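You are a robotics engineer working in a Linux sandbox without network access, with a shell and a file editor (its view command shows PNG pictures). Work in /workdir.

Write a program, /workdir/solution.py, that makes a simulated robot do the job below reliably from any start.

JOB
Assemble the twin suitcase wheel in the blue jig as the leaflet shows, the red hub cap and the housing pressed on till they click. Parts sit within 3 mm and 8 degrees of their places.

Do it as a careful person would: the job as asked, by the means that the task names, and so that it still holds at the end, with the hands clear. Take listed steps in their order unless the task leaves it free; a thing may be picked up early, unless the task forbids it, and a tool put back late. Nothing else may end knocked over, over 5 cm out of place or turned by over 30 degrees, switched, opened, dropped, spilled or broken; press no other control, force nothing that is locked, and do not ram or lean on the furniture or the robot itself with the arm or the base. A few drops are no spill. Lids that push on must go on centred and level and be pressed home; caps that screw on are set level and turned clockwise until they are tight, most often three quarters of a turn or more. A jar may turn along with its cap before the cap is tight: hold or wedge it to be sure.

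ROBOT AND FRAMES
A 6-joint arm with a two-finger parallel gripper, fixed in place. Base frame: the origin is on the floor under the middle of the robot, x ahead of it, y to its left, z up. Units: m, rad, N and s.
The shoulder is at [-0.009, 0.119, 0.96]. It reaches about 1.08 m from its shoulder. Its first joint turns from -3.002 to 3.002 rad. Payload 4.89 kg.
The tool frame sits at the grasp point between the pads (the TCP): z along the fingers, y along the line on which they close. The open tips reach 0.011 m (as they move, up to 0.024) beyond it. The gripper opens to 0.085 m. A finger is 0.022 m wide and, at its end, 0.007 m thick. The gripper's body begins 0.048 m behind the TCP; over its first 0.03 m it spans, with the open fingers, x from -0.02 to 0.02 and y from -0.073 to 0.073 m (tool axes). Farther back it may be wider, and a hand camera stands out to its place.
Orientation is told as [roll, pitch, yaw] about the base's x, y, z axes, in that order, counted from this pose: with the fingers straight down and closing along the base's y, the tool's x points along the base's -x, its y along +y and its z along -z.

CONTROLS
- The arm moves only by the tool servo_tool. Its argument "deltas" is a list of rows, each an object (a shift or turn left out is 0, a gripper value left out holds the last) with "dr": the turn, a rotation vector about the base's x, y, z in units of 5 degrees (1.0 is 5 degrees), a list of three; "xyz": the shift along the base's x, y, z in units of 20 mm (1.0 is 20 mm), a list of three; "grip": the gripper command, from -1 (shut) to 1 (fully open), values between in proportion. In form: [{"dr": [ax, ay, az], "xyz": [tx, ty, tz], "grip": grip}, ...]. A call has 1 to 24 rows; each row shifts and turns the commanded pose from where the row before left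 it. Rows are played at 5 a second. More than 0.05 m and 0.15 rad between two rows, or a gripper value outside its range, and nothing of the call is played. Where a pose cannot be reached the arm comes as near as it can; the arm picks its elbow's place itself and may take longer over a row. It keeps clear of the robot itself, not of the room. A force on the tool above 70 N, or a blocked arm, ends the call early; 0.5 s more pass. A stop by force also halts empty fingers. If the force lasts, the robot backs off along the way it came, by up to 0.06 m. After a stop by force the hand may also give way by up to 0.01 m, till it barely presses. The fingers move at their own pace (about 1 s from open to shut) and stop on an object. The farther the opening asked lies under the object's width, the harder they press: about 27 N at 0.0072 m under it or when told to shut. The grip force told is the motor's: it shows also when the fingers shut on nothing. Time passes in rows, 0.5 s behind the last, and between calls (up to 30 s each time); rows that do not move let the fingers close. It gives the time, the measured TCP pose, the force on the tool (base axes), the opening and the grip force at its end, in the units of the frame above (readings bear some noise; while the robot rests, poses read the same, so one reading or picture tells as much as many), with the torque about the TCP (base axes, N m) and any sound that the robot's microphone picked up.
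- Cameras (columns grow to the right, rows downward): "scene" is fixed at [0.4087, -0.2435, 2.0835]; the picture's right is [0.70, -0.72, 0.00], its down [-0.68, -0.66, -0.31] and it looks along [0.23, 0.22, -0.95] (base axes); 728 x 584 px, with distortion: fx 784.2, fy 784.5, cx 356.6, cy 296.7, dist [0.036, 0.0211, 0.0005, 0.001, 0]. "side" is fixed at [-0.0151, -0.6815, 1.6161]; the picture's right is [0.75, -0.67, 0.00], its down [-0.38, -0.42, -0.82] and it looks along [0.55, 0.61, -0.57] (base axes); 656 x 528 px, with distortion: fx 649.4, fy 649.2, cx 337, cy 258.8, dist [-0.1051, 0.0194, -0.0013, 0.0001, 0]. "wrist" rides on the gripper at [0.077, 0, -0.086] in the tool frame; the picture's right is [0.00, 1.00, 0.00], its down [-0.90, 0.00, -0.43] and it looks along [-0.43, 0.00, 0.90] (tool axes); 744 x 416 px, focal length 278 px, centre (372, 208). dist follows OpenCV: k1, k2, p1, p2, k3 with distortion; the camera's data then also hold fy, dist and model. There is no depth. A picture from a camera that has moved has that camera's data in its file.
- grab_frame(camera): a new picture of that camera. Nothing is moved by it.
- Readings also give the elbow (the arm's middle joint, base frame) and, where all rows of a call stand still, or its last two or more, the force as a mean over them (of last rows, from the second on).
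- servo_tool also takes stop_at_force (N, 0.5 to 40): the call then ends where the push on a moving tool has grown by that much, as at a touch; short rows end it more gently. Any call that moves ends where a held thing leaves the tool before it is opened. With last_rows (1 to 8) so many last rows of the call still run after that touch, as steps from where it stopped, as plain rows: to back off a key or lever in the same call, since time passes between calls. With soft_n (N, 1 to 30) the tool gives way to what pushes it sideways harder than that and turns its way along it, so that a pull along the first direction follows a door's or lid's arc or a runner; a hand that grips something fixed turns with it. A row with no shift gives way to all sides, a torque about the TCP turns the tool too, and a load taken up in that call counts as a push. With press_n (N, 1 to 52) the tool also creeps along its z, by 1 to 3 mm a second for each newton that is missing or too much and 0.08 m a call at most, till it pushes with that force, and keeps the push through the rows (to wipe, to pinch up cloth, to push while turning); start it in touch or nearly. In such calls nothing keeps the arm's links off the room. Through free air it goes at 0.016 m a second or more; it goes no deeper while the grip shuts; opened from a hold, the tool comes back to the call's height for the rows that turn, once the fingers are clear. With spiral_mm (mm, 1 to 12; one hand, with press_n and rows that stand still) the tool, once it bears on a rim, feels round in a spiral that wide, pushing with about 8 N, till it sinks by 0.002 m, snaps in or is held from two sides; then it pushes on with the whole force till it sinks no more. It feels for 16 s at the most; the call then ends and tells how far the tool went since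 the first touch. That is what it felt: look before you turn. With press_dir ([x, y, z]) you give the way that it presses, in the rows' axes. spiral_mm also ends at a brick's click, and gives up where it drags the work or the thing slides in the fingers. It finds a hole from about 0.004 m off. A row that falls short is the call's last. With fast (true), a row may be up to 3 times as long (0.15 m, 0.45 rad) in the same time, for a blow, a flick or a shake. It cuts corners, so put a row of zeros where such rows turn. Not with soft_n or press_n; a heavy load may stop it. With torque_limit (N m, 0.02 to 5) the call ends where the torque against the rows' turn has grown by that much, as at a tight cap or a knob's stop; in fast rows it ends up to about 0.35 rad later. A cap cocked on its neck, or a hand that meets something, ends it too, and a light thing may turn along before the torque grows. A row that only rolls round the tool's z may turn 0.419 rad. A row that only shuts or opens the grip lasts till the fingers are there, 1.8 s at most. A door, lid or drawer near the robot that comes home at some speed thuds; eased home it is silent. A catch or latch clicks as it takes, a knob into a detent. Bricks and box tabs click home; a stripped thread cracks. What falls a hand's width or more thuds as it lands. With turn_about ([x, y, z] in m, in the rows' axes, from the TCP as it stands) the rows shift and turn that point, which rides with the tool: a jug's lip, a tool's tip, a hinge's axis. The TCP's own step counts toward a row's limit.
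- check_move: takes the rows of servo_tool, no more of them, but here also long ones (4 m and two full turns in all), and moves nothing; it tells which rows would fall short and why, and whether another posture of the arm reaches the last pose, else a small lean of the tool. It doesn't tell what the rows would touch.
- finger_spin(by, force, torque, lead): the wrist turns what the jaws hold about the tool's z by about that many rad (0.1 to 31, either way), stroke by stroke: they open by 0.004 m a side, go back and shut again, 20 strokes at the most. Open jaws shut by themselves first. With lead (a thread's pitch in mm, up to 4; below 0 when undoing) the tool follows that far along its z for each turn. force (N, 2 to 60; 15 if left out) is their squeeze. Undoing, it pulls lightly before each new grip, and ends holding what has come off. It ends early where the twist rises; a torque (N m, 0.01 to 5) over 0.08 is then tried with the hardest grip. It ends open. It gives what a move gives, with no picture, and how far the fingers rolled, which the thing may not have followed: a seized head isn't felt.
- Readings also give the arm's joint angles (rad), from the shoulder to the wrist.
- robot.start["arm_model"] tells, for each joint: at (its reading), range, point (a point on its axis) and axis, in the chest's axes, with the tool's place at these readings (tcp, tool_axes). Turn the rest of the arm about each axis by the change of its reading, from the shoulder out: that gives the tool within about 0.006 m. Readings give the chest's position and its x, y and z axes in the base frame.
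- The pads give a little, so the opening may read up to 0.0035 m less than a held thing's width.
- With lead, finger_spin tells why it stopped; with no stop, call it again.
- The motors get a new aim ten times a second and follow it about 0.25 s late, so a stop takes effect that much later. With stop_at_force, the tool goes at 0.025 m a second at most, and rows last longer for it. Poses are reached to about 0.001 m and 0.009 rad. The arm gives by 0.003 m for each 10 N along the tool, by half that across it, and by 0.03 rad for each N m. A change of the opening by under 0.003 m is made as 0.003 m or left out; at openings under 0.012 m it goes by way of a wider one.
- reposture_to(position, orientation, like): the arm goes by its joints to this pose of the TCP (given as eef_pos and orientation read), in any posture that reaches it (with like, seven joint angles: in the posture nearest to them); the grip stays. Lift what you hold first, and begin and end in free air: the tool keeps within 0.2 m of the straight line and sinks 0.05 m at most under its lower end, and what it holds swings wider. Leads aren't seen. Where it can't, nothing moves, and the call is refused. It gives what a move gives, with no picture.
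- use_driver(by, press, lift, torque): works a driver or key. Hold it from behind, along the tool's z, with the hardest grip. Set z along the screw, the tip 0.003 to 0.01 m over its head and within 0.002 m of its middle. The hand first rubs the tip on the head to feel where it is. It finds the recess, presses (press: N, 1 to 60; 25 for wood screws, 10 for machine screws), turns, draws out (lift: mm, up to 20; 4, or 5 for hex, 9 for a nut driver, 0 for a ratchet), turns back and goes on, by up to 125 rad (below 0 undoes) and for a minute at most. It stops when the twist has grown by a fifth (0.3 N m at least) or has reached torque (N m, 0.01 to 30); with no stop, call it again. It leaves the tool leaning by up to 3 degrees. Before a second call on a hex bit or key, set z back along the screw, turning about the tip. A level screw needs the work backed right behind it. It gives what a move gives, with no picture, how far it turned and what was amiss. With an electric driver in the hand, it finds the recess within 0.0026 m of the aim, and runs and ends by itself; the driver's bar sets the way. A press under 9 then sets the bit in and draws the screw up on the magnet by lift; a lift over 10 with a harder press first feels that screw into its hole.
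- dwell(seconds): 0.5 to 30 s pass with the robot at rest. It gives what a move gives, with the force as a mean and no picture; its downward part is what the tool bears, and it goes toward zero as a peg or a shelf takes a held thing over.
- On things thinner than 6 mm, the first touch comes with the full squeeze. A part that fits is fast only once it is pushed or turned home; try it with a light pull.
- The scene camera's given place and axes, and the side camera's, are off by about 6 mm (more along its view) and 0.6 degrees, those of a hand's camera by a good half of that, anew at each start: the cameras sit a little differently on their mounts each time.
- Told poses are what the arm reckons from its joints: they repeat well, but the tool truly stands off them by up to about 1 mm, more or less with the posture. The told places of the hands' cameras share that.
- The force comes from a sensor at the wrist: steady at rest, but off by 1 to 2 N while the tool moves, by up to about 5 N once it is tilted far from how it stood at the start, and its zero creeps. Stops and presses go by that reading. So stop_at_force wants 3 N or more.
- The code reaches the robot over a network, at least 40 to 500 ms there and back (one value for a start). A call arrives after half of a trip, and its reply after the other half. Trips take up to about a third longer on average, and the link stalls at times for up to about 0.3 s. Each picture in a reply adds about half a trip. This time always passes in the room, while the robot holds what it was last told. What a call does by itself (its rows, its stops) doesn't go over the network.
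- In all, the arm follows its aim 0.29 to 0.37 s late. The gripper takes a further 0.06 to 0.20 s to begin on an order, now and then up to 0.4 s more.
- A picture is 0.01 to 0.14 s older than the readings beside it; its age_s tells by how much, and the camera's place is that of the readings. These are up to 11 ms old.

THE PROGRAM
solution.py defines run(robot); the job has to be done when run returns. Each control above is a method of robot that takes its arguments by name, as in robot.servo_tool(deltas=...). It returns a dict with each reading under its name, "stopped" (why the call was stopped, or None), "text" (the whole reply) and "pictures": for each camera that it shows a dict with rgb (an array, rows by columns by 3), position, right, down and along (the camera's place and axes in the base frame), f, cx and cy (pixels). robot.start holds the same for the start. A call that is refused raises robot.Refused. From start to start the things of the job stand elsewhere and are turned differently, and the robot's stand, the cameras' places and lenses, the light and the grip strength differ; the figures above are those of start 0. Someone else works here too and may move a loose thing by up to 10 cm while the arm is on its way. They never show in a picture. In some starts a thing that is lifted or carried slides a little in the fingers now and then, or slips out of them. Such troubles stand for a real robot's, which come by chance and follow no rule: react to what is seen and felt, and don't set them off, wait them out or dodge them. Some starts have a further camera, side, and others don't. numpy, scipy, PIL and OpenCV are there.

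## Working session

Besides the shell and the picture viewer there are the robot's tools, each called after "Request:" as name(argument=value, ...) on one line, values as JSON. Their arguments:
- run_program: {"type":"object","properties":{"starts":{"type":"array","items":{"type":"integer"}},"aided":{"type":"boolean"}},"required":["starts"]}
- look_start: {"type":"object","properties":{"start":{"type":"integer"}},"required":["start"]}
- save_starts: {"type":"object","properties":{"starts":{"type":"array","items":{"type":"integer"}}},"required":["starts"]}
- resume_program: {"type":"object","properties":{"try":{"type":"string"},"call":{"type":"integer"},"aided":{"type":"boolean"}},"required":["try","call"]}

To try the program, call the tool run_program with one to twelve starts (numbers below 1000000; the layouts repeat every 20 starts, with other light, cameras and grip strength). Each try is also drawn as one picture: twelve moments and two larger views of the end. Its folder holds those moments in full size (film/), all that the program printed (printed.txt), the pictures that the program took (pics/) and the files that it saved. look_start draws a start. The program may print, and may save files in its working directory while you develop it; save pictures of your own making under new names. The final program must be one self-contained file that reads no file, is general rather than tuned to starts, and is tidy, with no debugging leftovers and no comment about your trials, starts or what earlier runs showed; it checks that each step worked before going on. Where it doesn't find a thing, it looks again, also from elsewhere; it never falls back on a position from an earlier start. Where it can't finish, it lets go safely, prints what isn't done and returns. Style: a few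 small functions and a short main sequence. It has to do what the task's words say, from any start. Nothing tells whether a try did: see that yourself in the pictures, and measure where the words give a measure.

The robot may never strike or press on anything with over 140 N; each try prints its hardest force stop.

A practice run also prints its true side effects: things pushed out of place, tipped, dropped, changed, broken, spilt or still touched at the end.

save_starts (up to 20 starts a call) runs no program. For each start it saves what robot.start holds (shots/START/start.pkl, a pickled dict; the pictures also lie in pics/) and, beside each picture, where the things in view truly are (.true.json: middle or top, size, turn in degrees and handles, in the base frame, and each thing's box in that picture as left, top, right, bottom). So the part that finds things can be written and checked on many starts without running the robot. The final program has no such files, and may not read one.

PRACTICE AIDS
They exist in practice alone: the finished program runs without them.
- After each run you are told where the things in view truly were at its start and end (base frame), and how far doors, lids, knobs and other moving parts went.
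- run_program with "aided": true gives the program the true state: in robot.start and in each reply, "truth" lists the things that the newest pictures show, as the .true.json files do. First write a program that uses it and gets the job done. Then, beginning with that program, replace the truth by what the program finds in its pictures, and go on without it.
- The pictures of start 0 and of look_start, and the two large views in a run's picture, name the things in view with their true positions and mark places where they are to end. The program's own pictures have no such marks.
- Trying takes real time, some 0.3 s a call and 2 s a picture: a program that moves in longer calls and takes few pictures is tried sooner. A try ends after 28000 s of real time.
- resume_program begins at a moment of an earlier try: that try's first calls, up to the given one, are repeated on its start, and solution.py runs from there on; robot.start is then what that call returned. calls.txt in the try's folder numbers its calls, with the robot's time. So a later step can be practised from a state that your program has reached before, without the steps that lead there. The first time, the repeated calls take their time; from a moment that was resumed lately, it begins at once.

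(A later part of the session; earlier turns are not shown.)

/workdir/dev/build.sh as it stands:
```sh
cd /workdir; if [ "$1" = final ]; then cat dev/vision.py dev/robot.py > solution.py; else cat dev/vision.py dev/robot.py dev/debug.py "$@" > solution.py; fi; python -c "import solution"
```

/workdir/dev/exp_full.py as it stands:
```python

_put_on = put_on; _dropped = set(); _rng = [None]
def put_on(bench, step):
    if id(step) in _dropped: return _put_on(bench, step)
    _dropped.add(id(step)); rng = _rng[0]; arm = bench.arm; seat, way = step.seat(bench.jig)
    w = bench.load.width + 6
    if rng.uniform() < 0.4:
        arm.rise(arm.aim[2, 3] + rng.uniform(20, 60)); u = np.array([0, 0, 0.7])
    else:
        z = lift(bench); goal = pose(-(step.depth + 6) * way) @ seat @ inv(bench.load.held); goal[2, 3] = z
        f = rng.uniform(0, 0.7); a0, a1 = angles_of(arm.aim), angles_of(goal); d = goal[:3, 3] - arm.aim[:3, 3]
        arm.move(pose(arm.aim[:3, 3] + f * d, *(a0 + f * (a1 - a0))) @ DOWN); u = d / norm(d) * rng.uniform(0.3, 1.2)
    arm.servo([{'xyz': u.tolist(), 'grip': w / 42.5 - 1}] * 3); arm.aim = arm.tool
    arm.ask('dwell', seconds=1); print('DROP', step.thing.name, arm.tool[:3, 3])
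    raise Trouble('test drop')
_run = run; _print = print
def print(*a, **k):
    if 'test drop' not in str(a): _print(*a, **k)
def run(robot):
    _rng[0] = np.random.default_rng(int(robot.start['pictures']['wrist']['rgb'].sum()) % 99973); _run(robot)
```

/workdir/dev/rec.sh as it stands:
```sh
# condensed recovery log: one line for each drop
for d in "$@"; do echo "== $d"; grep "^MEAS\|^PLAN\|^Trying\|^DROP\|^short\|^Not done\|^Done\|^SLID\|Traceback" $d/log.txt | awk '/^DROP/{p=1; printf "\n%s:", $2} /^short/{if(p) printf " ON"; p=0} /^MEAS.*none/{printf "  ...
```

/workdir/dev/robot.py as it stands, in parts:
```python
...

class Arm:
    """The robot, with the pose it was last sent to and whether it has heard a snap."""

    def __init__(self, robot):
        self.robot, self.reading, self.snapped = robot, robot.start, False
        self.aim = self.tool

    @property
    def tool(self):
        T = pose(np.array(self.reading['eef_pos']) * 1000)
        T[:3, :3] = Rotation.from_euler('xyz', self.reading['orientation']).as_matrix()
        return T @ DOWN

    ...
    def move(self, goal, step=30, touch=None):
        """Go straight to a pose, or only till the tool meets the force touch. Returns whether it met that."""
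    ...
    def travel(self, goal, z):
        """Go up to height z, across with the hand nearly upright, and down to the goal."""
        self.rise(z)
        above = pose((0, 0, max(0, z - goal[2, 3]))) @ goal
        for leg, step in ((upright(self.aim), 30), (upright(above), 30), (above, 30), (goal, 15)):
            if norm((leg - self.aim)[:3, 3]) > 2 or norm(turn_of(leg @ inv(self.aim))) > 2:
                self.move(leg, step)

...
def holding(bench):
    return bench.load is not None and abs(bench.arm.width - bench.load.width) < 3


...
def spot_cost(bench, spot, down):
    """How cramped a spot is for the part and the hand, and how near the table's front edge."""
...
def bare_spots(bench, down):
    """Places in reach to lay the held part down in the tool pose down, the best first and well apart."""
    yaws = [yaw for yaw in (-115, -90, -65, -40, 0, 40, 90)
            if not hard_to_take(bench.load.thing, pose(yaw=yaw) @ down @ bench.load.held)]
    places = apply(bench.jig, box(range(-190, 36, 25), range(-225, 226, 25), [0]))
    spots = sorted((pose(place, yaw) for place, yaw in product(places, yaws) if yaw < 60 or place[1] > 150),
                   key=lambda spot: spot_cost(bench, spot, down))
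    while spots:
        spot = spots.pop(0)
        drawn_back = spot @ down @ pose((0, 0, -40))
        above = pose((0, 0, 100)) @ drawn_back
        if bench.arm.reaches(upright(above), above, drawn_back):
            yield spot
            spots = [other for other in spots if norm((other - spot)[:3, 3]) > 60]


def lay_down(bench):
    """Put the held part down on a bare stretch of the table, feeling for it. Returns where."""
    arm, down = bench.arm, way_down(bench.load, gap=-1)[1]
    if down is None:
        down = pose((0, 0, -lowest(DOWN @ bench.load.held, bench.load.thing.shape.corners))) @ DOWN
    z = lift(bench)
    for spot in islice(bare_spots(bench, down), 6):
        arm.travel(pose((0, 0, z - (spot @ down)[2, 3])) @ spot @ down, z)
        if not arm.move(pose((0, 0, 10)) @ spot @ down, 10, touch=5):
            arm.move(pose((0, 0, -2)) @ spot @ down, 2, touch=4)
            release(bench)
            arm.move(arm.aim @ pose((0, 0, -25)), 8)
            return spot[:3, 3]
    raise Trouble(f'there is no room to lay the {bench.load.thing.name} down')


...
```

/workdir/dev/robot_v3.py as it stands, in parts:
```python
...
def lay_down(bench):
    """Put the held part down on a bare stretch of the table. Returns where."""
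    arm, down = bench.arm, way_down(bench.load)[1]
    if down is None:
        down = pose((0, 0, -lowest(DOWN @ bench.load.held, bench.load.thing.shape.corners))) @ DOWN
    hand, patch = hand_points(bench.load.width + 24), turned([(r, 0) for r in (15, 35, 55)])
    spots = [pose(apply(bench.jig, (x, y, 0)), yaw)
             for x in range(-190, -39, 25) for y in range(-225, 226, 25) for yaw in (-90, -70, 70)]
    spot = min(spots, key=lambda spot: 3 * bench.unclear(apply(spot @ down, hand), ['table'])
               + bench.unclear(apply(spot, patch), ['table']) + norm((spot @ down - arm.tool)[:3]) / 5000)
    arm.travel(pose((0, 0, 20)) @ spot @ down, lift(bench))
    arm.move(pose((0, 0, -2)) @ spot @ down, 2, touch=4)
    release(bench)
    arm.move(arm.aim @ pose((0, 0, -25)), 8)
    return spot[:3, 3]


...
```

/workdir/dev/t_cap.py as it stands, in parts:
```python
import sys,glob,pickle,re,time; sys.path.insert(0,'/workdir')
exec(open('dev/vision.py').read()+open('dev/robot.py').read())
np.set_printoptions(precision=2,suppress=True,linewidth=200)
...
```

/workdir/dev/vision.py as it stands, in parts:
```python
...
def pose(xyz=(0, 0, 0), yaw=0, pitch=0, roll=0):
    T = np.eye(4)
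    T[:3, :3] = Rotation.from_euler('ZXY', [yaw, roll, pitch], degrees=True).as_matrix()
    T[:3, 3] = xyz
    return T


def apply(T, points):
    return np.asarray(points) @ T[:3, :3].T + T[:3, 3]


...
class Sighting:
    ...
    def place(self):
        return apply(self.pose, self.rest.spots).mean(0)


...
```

View /workdir/view/a.png

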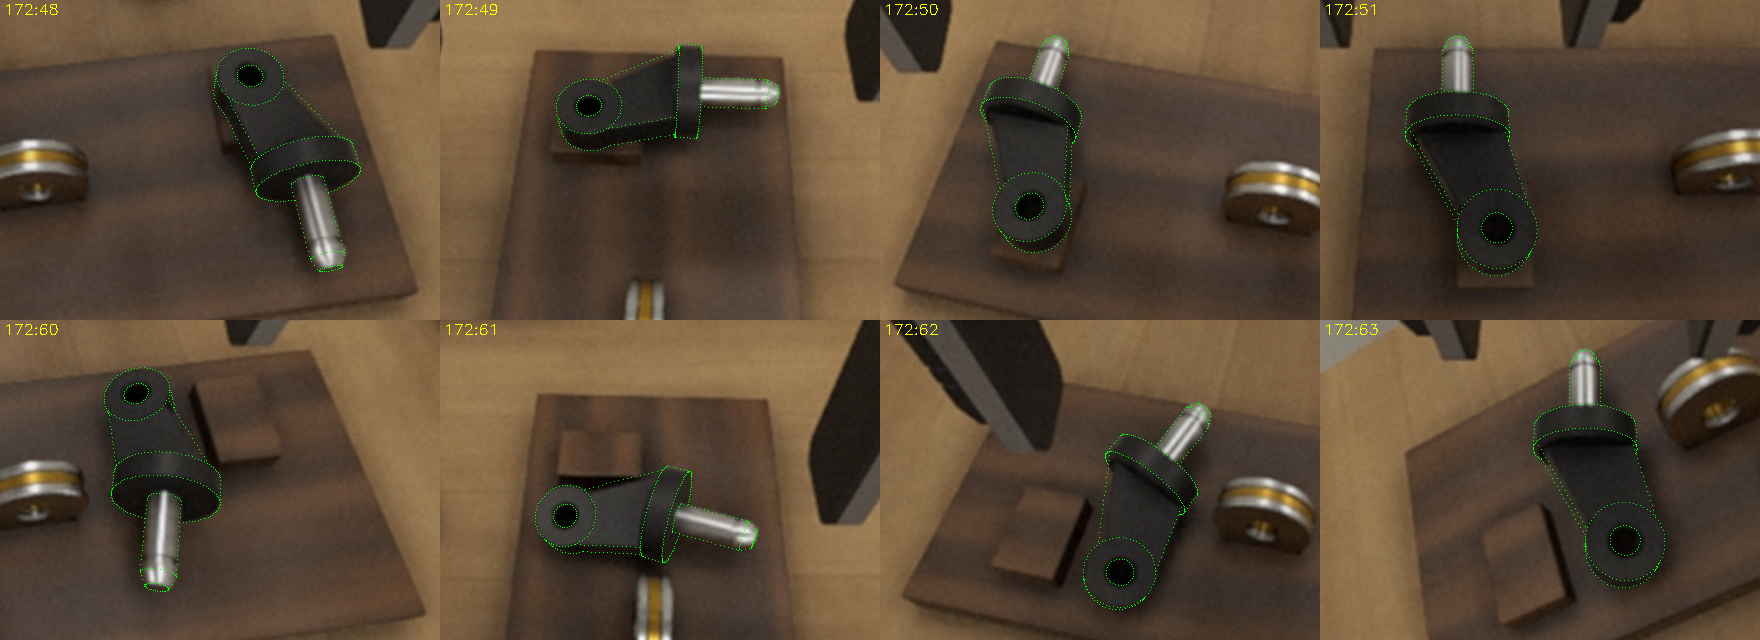

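```bash
cd /workdir && cp dev/robot.py dev/robot_v5.py && python - <<'E'
s=open('dev/robot.py').read()
s=s.replace('''class Arm:
    """The robot, with''','''def forearm_height(tool):
    """How high the forearm ends; it dips as the hand leans away from the arm's base."""
    x, y, z = apply(tool, (0, 0, -242)) - (60, 0, 0)
    heading = np.arctan2(y, x) - np.arcsin(133 / np.hypot(x, y))
    outward = tool[:2, 2] @ (np.cos(heading), np.sin(heading))
    return z - 100 * outward / np.hypot(outward, tool[2, 2])


class Arm:
    """The robot, with''')
s=s.replace('''    spots = sorted((pose(place, yaw) for place, yaw in product(places, yaws) if yaw < 60 or place[1] > 150),
                   key=lambda spot: spot_cost(bench, spot, down))
''','''    spots = [pose(place, yaw) for place, yaw in product(places, yaws) if yaw < 60 or place[1] > 150]
    spots = sorted((spot for spot in spots if forearm_height(spot @ down) > bench.z + 150),
                   key=lambda spot: spot_cost(bench, spot, down))
''')
s=s.replace('''        arm.travel(pose((0, 0, z - (spot @ down)[2, 3])) @ spot @ down, z)
        if not arm.move(pose((0, 0, 10)) @ spot @ down, 10, touch=5):
            arm.move(pose((0, 0, -2)) @ spot @ down, 2, touch=4)
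''','''        if lowered(bench, spot @ down, z):
''')
s=s.replace('''def lay_down(bench):''','''def lowered(bench, tool, z):
    """Carry the held part over at height z and lower it till it is felt on the table, unless something is in the way."""
    try:
        bench.arm.travel(pose((0, 0, z - tool[2, 3])) @ tool, z)
        if bench.arm.move(pose((0, 0, 10)) @ tool, 10, touch=5):
            return False
        bench.arm.move(pose((0, 0, -2)) @ tool, 2, touch=4)
        return True
    except Trouble:
        if not holding(bench):
            raise
        return False


def lay_down(bench):''')
s=s.replace('"""Put the held part down on a bare stretch of the table, feeling for it. Returns where."""','"""Put the held part down on a bare stretch of the table. Returns where."""')
s=s.replace('"""Carry the held part over at height z and lower it till it is felt on the table, unless something is in the way."""','"""Carry the held part over at height z and feel for the table. Returns whether the way was free."""')
open('dev/robot.py','w').write(s)
E
grep -n "left the tool" -h runs/02[5-8]*/log.txt | grep " do #" | cut -c1-200 | head -20; sed -n '/^def lowered/,/^def fetch/p' dev/robot.py
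```

```text
93:  do #143 lift  t=305.2 p=[ 586.2 -107.5  784.6] a=[-111.9  -19.9    0.2] F=[0.4, 0.5, -0.3] w=0.0 ['stopped in row 4: the held thing left the tool']
155:  do #230 put_on  t=500.7 p=[720.2 -39.7 845.6] a=[-90.    0.1   0. ] F=[-0.6, 0.2, 0.3] w=0.0 ['stopped in row 3: the held thing left the tool']
331:  do #472 lay_down {'stop_at_force': 5} t=1082.1 p=[562.6 -41.3 808.1] a=[40.1 19.9 10.1] F=[-0.3, 3.4, -0.8] w=0.0 ['stopped in row 7: the held thing left the tool']
764:  do #1052 lift  t=2371.6 p=[ 555.1 -251.7  885.1] a=[-131.   -20.1    0.2] F=[1.2, 1.3, 0.4] w=41.1 ['stopped in row 6: the held thing left the tool']
803:  do #1112 lay_down {'stop_at_force': 5} t=2505.1 p=[ 628.5 -143.5  840.7] a=[-115.1  -10.     0.1] F=[1.0, 0.7, 1.8] w=9.5 ['stopped in row 5: the held thing left the tool']
249:  do #346 lift  t=612.5 p=[810.8  14.9 794.8] a=[-87.  -20.1 -10.1] F=[0.7, 2.2, 4.5] w=0.0 ['stopped in row 4: the held thing left the tool']
306:  do #421 lift  t=761.8 p=[649.5 -63.7 872. ] a=[-128.6   -5.2   19.9] F=[0.0, 1.5, -0.5] w=0.0 ['heard: thud', 'stopped in row 6: the held thing left the tool']
170:  do #239 lift  t=468.6 p=[630.2 134.8 887.8] a=[-0.  -0.2  0. ] F=[-0.1, -0.4, -0.2] w=0.0 ['stopped in row 6: the held thing left the tool']
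36:  do #60 put_on  t=103.9 p=[711.2  33.8 888.5] a=[-38.7   0.1   0. ] F=[0.2, -0.3, 0.3] w=0.0 ['heard: thud', 'stopped in row 5: the held thing left the tool']
190:  do #267 lift  t=492.8 p=[ 742.  -129.5  871.9] a=[-87.5  -0.1   0. ] F=[0.2, 0.0, 0.3] w=0.0 ['stopped in row 5: the held thing left the tool']
588:  do #789 lift  t=1539.6 p=[528.7  81.4 871.2] a=[-64.5  -0.    0. ] F=[0.4, -0.1, -0.1] w=0.0 ['heard: thud', 'stopped in row 6: the held thing left the tool']
259:  do #353 lift  t=698.3 p=[600.7 -92.5 866.3] a=[-88.6  -5.2  19.9] F=[0.0, 0.5, -0.5] w=0.0 ['stopped in row 6: the held thing left the tool']
535:  do #716 lift  t=1358.2 p=[687.5 -27.1 862.6] a=[ 29.9 -20.   -1.3] F=[0.1, 0.9, -1.0] w=0.0 ['stopped in row 5: the held thing left the tool']
289:  do #407 lift  t=737.9 p=[635.9 222.3 848.6] a=[-0.1 -0.2 -0.2] F=[0.0, -0.8, -0.4] w=19.9 ['stopped in row 6: the held thing left the tool']
414:  do #578 lift  t=1011.2 p=[806.4  45.  869.5] a=[-29.9 -20.1   0. ] F=[-0.7, -0.9, -1.0] w=0.0 ['stopped in row 6: the held thing left the tool']
448:  do #625 lay_down  t=1087.4 p=[649.8 109.6 870.1] a=[-61.9  24.4   0.1] F=[0.1, -0.1, -0.5] w=0.0 ['heard: thud', 'stopped in row 18: the held thing left the tool']
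619:  do #842 lay_down  t=1497.1 p=[606.8 192.8 868.8] a=[-83.3  24.3  -0.3] F=[-0.1, 0.2, -0.9] w=0.0 ['heard: thud', 'stopped in row 4: the held thing left the tool']
755:  do #1019 lift  t=1821.3 p=[603.9 196.7 828.3] a=[-89.9 -20.    0. ] F=[0.5, -1.1, -0.6] w=0.0 ['stopped in row 4: the held thing left the tool']
427:  do #579 lift  t=1060.4 p=[683.2 -51.6 869.8] a=[-79.4  -0.2   0. ] F=[0.1, -0.8, 0.0] w=0.0 ['stopped in row 5: the held thing left the tool']
466:  do #631 lay_down {'stop_at_force': 5} t=1155.1 p=[571.5 199.9 788.9] a=[40.  70.  -0.1] F=[-1.4, -1.9, -1.0] w=0.0 ['stopped in row 9: the held thing left the tool']
def lowered(bench, tool, z):
    """Carry the held part over at height z and feel for the table. Returns whether the way was free."""
    try:
        bench.arm.travel(pose((0, 0, z - tool[2, 3])) @ tool, z)
        if bench.arm.move(pose((0, 0, 10)) @ tool, 10, touch=5):
            return False
        bench.arm.move(pose((0, 0, -2)) @ tool, 2, touch=4)
        return True
    except Trouble:
        if not holding(bench):
            raise
        return False


def lay_down(bench):
    """Put the held part down on a bare stretch of the table. Returns where."""
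    arm, down = bench.arm, way_down(bench.load, gap=-1)[1]
    if down is None:
        down = pose((0, 0, -lowest(DOWN @ bench.load.held, bench.load.thing.shape.corners))) @ DOWN
    z = lift(bench)
    for spot in islice(bare_spots(bench, down), 6):
        if lowered(bench, spot @ down, z):
            release(bench)
            arm.move(arm.aim @ pose((0, 0, -25)), 8)
            return spot[:3, 3]
    raise Trouble(f'there is no room to lay the {bench.load.thing.name} down')


def fetch(bench, thing):
```

```bash
cd /workdir && sh dev/build.sh dev/exp_full.py
```

```text
(no output)
```

Request:
run_program(starts=[178,179,180,181,182,183])

```text
start 178: the program ran to its end; ended at 1707 s after 800 calls; force stops 0; side effects: none; picture: runs/030_start178/film.png
truly, at the start (base frame, m): axle pin middle [0.742, -0.022, 0.766], turned 137.0 degrees; suitcase wheel middle [0.699, 0.262, 0.746], turned 157.0 degrees; suitcase wheel middle [0.494, 0.021, 0.746], turned 101.0 degrees; wheel fork middle [0.739, -0.12, 0.768], turned 2.0 degrees; thrust bearing middle [0.657, -0.118, 0.763], turned 2.0 degrees; hub cap middle [0.676, 0.327, 0.746], turned -63.0 degrees; wheel housing middle [0.529, -0.098, 0.76], turned -26.0 degrees; fork rest middle [0.697, -0.116, 0.751], turned -88.0 degrees
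truly, at the end (base frame, m): axle pin middle [0.67, 0.111, 0.782], turned -175.0 degrees; suitcase wheel middle [0.67, 0.11, 0.794], turned 81.0 degrees; suitcase wheel middle [0.67, 0.111, 0.768], turned 11.0 degrees; wheel fork middle [0.678, 0.084, 0.781], turned 0.0 degrees; thrust bearing middle [0.681, 0.068, 0.781], turned 179.0 degrees; hub cap middle [0.67, 0.111, 0.807], turned 134.0 degrees; wheel housing middle [0.681, 0.047, 0.781], turned 0.0 degrees; fork rest middle [0.697, -0.116, 0.751], turned -88.0 degrees; leaflet middle [0.922, 0.093, 0.873], turned -87.0 degrees
truly, parts that move: white card box inner wall turns from 90 (shut) to 0 (open) degrees: -0 at the start, -0 to -0 on the way, -0 at the end; stapler arm turns from 0 (shut) to 9 (open) degrees: -0 at the start, -0 to -0 on the way, -0 at the end; white card box wall top turns from 90 (shut) to 0 (open) degrees: -0 at the start, -0 to -0 on the way, -0 at the end; white card box front wall turns from 90 (shut) to 0 (open) degrees: -0 at the start, -0 to -0 on the way, -0 at the end; white card box right front ear turns from 90 (shut) to 0 (open) degrees: -0 at the start, -0 to -0 on the way, -0 at the end; white card box left front ear turns from 90 (shut) to 0 (open) degrees: -0 at the start, -0 to -0 on the way, -0 at the end

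start 179: the program ran to its end; ended at 1623 s after 761 calls; force stops 0; side effects: none; picture: runs/030_start179/film.png
truly, at the start (base frame, m): axle pin middle [0.676, 0.233, 0.766], turned -70.0 degrees; suitcase wheel middle [0.535, 0.214, 0.746], turned 10.0 degrees; suitcase wheel middle [0.494, 0.066, 0.746], turned 2.0 degrees; wheel fork middle [0.773, -0.013, 0.768], turned 21.0 degrees; thrust bearing middle [0.695, -0.037, 0.763], turned 21.0 degrees; hub cap middle [0.596, 0.328, 0.746], turned 175.0 degrees; wheel housing middle [0.531, -0.03, 0.76], turned -36.0 degrees; roll of webbing middle [0.54, 0.555, 0.75], turned -90.0 degrees; fork rest middle [0.733, -0.023, 0.751], turned -69.0 degrees; packet of rings middle [0.665, 0.55, 0.75], turned 4.0 degrees
truly, at the end (base frame, m): axle pin middle [0.67, 0.111, 0.782], turned -168.0 degrees; suitcase wheel middle [0.67, 0.11, 0.794], turned -80.0 degrees; suitcase wheel middle [0.67, 0.11, 0.769], turned -110.0 degrees; wheel fork middle [0.678, 0.084, 0.781], turned 0.0 degrees; thrust bearing middle [0.681, 0.068, 0.781], turned 180.0 degrees; hub cap middle [0.67, 0.111, 0.807], turned 96.0 degrees; wheel housing middle [0.681, 0.047, 0.781], turned 0.0 degrees; fork rest middle [0.733, -0.023, 0.751], turned -69.0 degrees; leaflet middle [0.961, 0.074, 0.873], turned -88.0 degrees
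truly, parts that move: stapler arm turns from 0 (shut) to 9 (open) degrees: -0 at the start, -0 to -0 on the way, -0 at the end; white card box inner wall turns from 90 (shut) to 0 (open) degrees: -0 at the start, -0 to -0 on the way, -0 at the end; white card box left front ear turns from 90 (shut) to 0 (open) degrees: -0 at the start, -0 to -0 on the way, -0 at the end
Trying again: the wheel has moved or was missed

start 180: the program ran to its end; ended at 1888 s after 916 calls; force stops 0; side effects: none; picture: runs/030_start180/film.png
truly, at the start (base frame, m): axle pin middle [0.733, 0.333, 0.766], turned 91.0 degrees; suitcase wheel middle [0.894, 0.175, 0.746], turned 126.0 degrees; suitcase wheel middle [0.609, 0.143, 0.746], turned 150.0 degrees; wheel fork middle [0.826, -0.178, 0.768], turned 0.0 degrees; thrust bearing middle [0.745, -0.172, 0.763], turned 0.0 degrees; hub cap middle [0.895, -0.12, 0.746], turned 17.0 degrees; wheel housing middle [0.68, -0.038, 0.76], turned -3.0 degrees
truly, at the end (base frame, m): axle pin middle [0.77, 0.061, 0.782], turned -63.0 degrees; suitcase wheel middle [0.77, 0.061, 0.769], turned 3.0 degrees; suitcase wheel middle [0.77, 0.061, 0.794], turned 36.0 degrees; wheel fork middle [0.778, 0.034, 0.781], turned 0.0 degrees; thrust bearing middle [0.781, 0.019, 0.781], turned 180.0 degrees; hub cap middle [0.77, 0.061, 0.807], turned -90.0 degrees; wheel housing middle [0.781, -0.002, 0.781], turned 0.0 degrees; fork rest middle [0.785, -0.173, 0.751], turned -90.0 degrees; leaflet middle [1.062, -0.038, 0.873], turned -87.0 degrees
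truly, parts that move: white card box inner wall turns from 90 (shut) to 0 (open) degrees: -0 at the start, -0 to -0 on the way, -0 at the end; white card box wall top turns from 90 (shut) to 0 (open) degrees: -0 at the start, -0 to -0 on the way, -0 at the end; white card box front wall turns from 90 (shut) to 0 (open) degrees: -0 at the start, -0 to -0 on the way, -0 at the end; white card box left front ear turns from 90 (shut) to 0 (open) degrees: -0 at the start, -0 to -0 on the way, -0 at the end; white card box right front ear turns from 90 (shut) to 0 (open) degrees: -0 at the start, -0 to -0 on the way, -0 at the end; stapler arm turns from 0 (shut) to 9 (open) degrees: -0 at the start, -0 to -0 on the way, -0 at the end
Trying again: the wheel has moved or was missed

start 181: the program ran to its end; ended at 1659 s after 856 calls; force stops 0; side effects: none; picture: runs/030_start181/film.png
truly, at the start (base frame, m): axle pin middle [0.596, 0.167, 0.766], turned 38.0 degrees; suitcase wheel middle [0.719, 0.128, 0.746], turned 6.0 degrees; suitcase wheel middle [0.569, 0.089, 0.746], turned 79.0 degrees; wheel fork middle [0.797, -0.203, 0.768], turned 7.0 degrees; thrust bearing middle [0.715, -0.209, 0.763], turned 7.0 degrees; hub cap middle [0.625, 0.007, 0.746], turned 117.0 degrees; wheel housing middle [0.598, -0.073, 0.76], turned -20.0 degrees; fork rest middle [0.755, -0.203, 0.751], turned -83.0 degrees
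truly, at the end (base frame, m): axle pin middle [0.72, 0.011, 0.782], turned -139.0 degrees; suitcase wheel middle [0.72, 0.011, 0.769], turned -84.0 degrees; suitcase wheel middle [0.72, 0.011, 0.794], turned -115.0 degrees; wheel fork middle [0.728, -0.016, 0.781], turned 0.0 degrees; thrust bearing middle [0.731, -0.032, 0.781], turned 40.0 degrees; hub cap middle [0.72, 0.011, 0.807], turned -88.0 degrees; wheel housing middle [0.731, -0.053, 0.781], turned 0.0 degrees; fork rest middle [0.755, -0.204, 0.751], turned -83.0 degrees; leaflet middle [1.038, 0.07, 0.873], turned -97.0 degrees
truly, parts that move: white card box inner wall turns from 90 (shut) to 0 (open) degrees: -0 at the start, -0 to -0 on the way, -0 at the end; white card box wall top turns from 90 (shut) to 0 (open) degrees: -0 at the start, -0 to -0 on the way, -0 at the end; white card box left front ear turns from 90 (shut) to 0 (open) degrees: -0 at the start, -0 to -0 on the way, -0 at the end; white card box front wall turns from 90 (shut) to 0 (open) degrees: -0 at the start, -0 to -0 on the way, -0 at the end; white card box right front ear turns from 90 (shut) to 0 (open) degrees: -0 at the start, -0 to -0 on the way, -0 at the end

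start 182: the program ran to its end; ended at 2025 s after 956 calls; force stops 0; side effects: none; picture: runs/030_start182/film.png
truly, at the start (base frame, m): axle pin middle [0.569, 0.015, 0.766], turned 17.0 degrees; suitcase wheel middle [0.883, 0.072, 0.746], turned 0.0 degrees; suitcase wheel middle [0.636, 0.228, 0.746], turned 5.0 degrees; wheel fork middle [0.832, -0.087, 0.768], turned -6.0 degrees; thrust bearing middle [0.752, -0.073, 0.763], turned -6.0 degrees; hub cap middle [0.905, -0.065, 0.746], turned 28.0 degrees; wheel housing middle [0.633, -0.036, 0.76], turned -17.0 degrees; roll of webbing middle [0.64, 0.555, 0.75], turned -90.0 degrees
truly, at the end (base frame, m): axle pin middle [0.77, 0.11, 0.782], turned -43.0 degrees; suitcase wheel middle [0.77, 0.11, 0.768], turned -91.0 degrees; suitcase wheel middle [0.77, 0.11, 0.794], turned -90.0 degrees; wheel fork middle [0.778, 0.084, 0.781], turned 0.0 degrees; thrust bearing middle [0.781, 0.068, 0.781], turned 0.0 degrees; hub cap middle [0.77, 0.11, 0.807], turned -135.0 degrees; wheel housing middle [0.781, 0.047, 0.781], turned 0.0 degrees; fork rest middle [0.792, -0.078, 0.751], turned -96.0 degrees; leaflet middle [1.056, 0.185, 0.873], turned -85.0 degrees
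truly, parts that move: white card box inner wall turns from 90 (shut) to 0 (open) degrees: -0 at the start, -0 to -0 on the way, -0 at the end
Trying again: the wheel has moved or was missed
Trying again: the fork has moved or was missed

start 183: the program ran to its end; ended at 650 s after 278 calls; force stops 0; side effects: sw axle on the floor; picture: runs/030_start183/film.png
truly, at the start (base frame, m): axle pin middle [0.495, 0.05, 0.766], turned 99.0 degrees; suitcase wheel middle [0.599, 0.246, 0.746], turned 8.0 degrees; suitcase wheel middle [0.8, 0.266, 0.746], turned -143.0 degrees; wheel fork middle [0.799, -0.132, 0.768], turned 14.0 degrees; thrust bearing middle [0.719, -0.148, 0.763], turned 14.0 degrees; hub cap middle [0.819, 0.0, 0.746], turned 30.0 degrees; wheel housing middle [0.573, -0.009, 0.76], turned 12.0 degrees; roll of webbing middle [0.59, 0.505, 0.75], turned -90.0 degrees; packet of rings middle [0.715, 0.5, 0.75], turned 4.0 degrees; white card box left front ear middle [0.568, 0.696, 0.741], turned to -0.0 degrees (shut 90.0, open 0.0); white card box inner wall middle [0.685, 0.639, 0.741], turned to -0.0 degrees (shut 90.0, open 0.0); white card box wall top middle [0.685, 0.667, 0.741], turned to -0.0 degrees (shut 90.0, open 0.0)
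truly, at the end (base frame, m): axle pin middle [0.235, 0.009, 0.008], turned 91.0 degrees; suitcase wheel middle [0.599, 0.246, 0.746], turned 8.0 degrees; suitcase wheel middle [0.8, 0.266, 0.746], turned -143.0 degrees; wheel fork middle [0.799, -0.132, 0.768], turned 14.0 degrees; thrust bearing middle [0.719, -0.148, 0.763], turned 14.0 degrees; hub cap middle [0.819, 0.0, 0.746], turned 30.0 degrees; wheel housing middle [0.573, -0.009, 0.76], turned 12.0 degrees; leaflet middle [0.986, 0.027, 0.873], turned -92.0 degrees; fork rest middle [0.757, -0.138, 0.751], turned -76.0 degrees; packet of rings middle [0.715, 0.5, 0.75], turned 4.0 degrees
truly, parts that move: white card box left front ear turns from 90 (shut) to 0 (open) degrees: -0 at the start, -0 to -0 on the way, -0 at the end; white card box inner wall turns from 90 (shut) to 0 (open) degrees: -0 at the start, -0 to -0 on the way, -0 at the end; white card box wall top turns from 90 (shut) to 0 (open) degrees: -0 at the start, -0 to -0 on the way, -0 at the end; stapler arm turns from 0 (shut) to 9 (open) degrees: -0 at the start, -0 to -0 on the way, -0 at the end; white card box front wall turns from 90 (shut) to 0 (open) degrees: -0 at the start, -0 to -0 on the way, -0 at the end
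Trying again: the axle pin has moved or was missed
Not done: the axle pin was not found. Still to put on: axle pin, wheel, fork, wheel, hub cap, thrust bearing, housing
```

```bash
cd /workdir && grep -n "MEAS\|PLAN\|Trying\|DROP\|FIT pick\| pick {\|heard" runs/030_start183/log.txt | head -24 | cut -c1-200; sh dev/rec.sh runs/030_start17* runs/030_start18[0-2]
```

```text
26:MEAS v13 axle pin q=0.90 c=[494.7  50.3 767.5] ypr=[-0. -0. -0.]  low=0.4 7s
27:PLAN [-30.  -0.   0.] w 8 cost 0.83 final 0s
29:  do #52 pick {'grip': 22} t=112.9 p=[494.9  50.5 878.5] a=[-30.    0.1   0.1] F=[0.0, 0.1, -0.5] w=21.6 
31:FIT pick v14 axle pin q=0.91 moved=[-0.1  0.2 -0.3][-0. -0.  0.] c=[494.4  50.3 767.2] ypr=[60. -0. -0.] 
32:  do #56 pick {'stop_at_force': 6} t=120.3 p=[494.7  51.  794. ] a=[-30.    0.1   0.1] F=[0.3, 0.3, 0.1] w=21.6 
33:  do #57 pick {'grip': 0} t=122.2 p=[494.6  51.1 793.9] a=[-30.    0.1   0.1] F=[0.5, 0.3, 0.1] w=8.1 
37:  do #61 put_on {'grip': 14} t=129.6 p=[553.3  53.1 888.1] a=[-37.4   0.1   0. ] F=[-0.4, 0.0, 0.1] w=13.7 ['heard: thud']
38:DROP axle pin [553.1  53.1 888.1]
63:MEAS v28 axle pin none near [ 814.6 -157.9  765.3] best q=0.37
67:MEAS v31 axle pin none near [ 727.5 -145.1  765.3] best q=0.39
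71:MEAS v34 axle pin q=0.47 c=[890.6  54.1 752. ] ypr=[159. 161. -88.]  low=0.7 5s
72:PLAN [-93. -20.  -1.] w 8 cost 4.41 down 1.27 [-0. 70. -0.] off 0.00 2s
74:  do #128 pick {'grip': 22} t=285.9 p=[892.3  89.  852. ] a=[-92.4 -19.9  -0.9] F=[0.3, 0.4, 0.2] w=22.4 
76:FIT pick v35 axle pin q=0.28 moved=[0.2 0.3 0.3][-0. -0. -0.] c=[890.9  54.4 751.7] ypr=[159. 161. -88.] 
77:Trying again: the axle pin has moved or was missed
102:MEAS v49 axle pin none near [ 815.5 -160.   765.3] best q=0.42
106:MEAS v52 axle pin none near [ 726.6 -145.6  765.3] best q=0.36
110:MEAS v55 axle pin none near [882.6  40.9 765.3] best q=0.35
114:MEAS v58 axle pin none near [743.6 111.1 765.3] best q=0.35
125:MEAS v67 axle pin none near [892.8 228.  765.3] best q=0.37
129:MEAS v70 axle pin none near [ 882.6 -165.   764.2] best q=0.33
133:MEAS v73 axle pin none near [ 877.2 -100.   765.3] best q=0.41
137:MEAS v76 axle pin none near [ 806.2 -145.9  765.3] best q=0.40
141:MEAS v79 axle pin none near [877.4 -66.9 764.2] best q=0.42
== runs/030_start178

axle: v28:.67* v32:.89F ON
wheel: v51:.93F ON
fork: v70:.68F ON
wheel: v89:.93F ON
hub: v108:.96* v112:.60* v116:.99F ON
thrust: v136:.74* v140:.84F ON
housing: v163:.80* v167:.79F ON
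Done: all parts are on, and the hub cap and the housing clicked.
== runs/030_start179

axle: v24:.89F ON <the wheel has moved or was missed>
wheel: v55:.94F ON
fork: v74:.70* v78:.64F ON
wheel: v97:.96F ON
hub: v116:.00F ON
thrust: v136:.73* v140:.83F slid ON
housing: v163:.68* v167:.80F ON
Done: all parts are on, and the hub cap and the housing clicked.
== runs/030_start180

axle: v28:.66* v32:.89F ON
wheel: v51:.96F ON
fork: none v77:.69* v81:.79* v85:.67F ON <the wheel has moved or was missed>
wheel: v116:.91F ON
hub: v135:.98* v139:.86* v143:.00F ON
thrust: v163:.77* v167:.85F ON
housing: v186:.78* v190:.85F ON
Done: all parts are on, and the hub cap and the housing clicked.
== runs/030_start181

axle: v28:.68* v32:.89F ON
wheel: v51:.95F ON
fork: v74:.74* v78:.73* v82:.70F ON
wheel: v101:.95F ON
hub: v120:.94* v124:.00F ON
thrust: v148:.71* v152:.84F slid ON
housing: v175:.85* v179:.82F ON
Done: all parts are on, and the hub cap and the housing clicked.
== runs/030_start182

axle: v24:.90F ON <the wheel has moved or was missed>
wheel: v55:.95F ON
fork: v78:.70* <the fork has moved or was missed> v90:.67* v94:.68* v98:.68F ON
wheel: v121:.93F ON
hub: v140:.95* v144:.84* v148:.00F ON
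thrust: v167:.80F slid ON
housing: v190:.80* v194:.74* v198:.77F ON
Done: all parts are on, and the hub cap and the housing clicked.
```

```bash
cd /workdir && sh dev/build.sh && awk 'length>120{print FILENAME": "FNR": "length}' dev/vision.py dev/robot.py
```

```text
dev/vision.py: 240: 131
dev/robot.py: 539: 122
```

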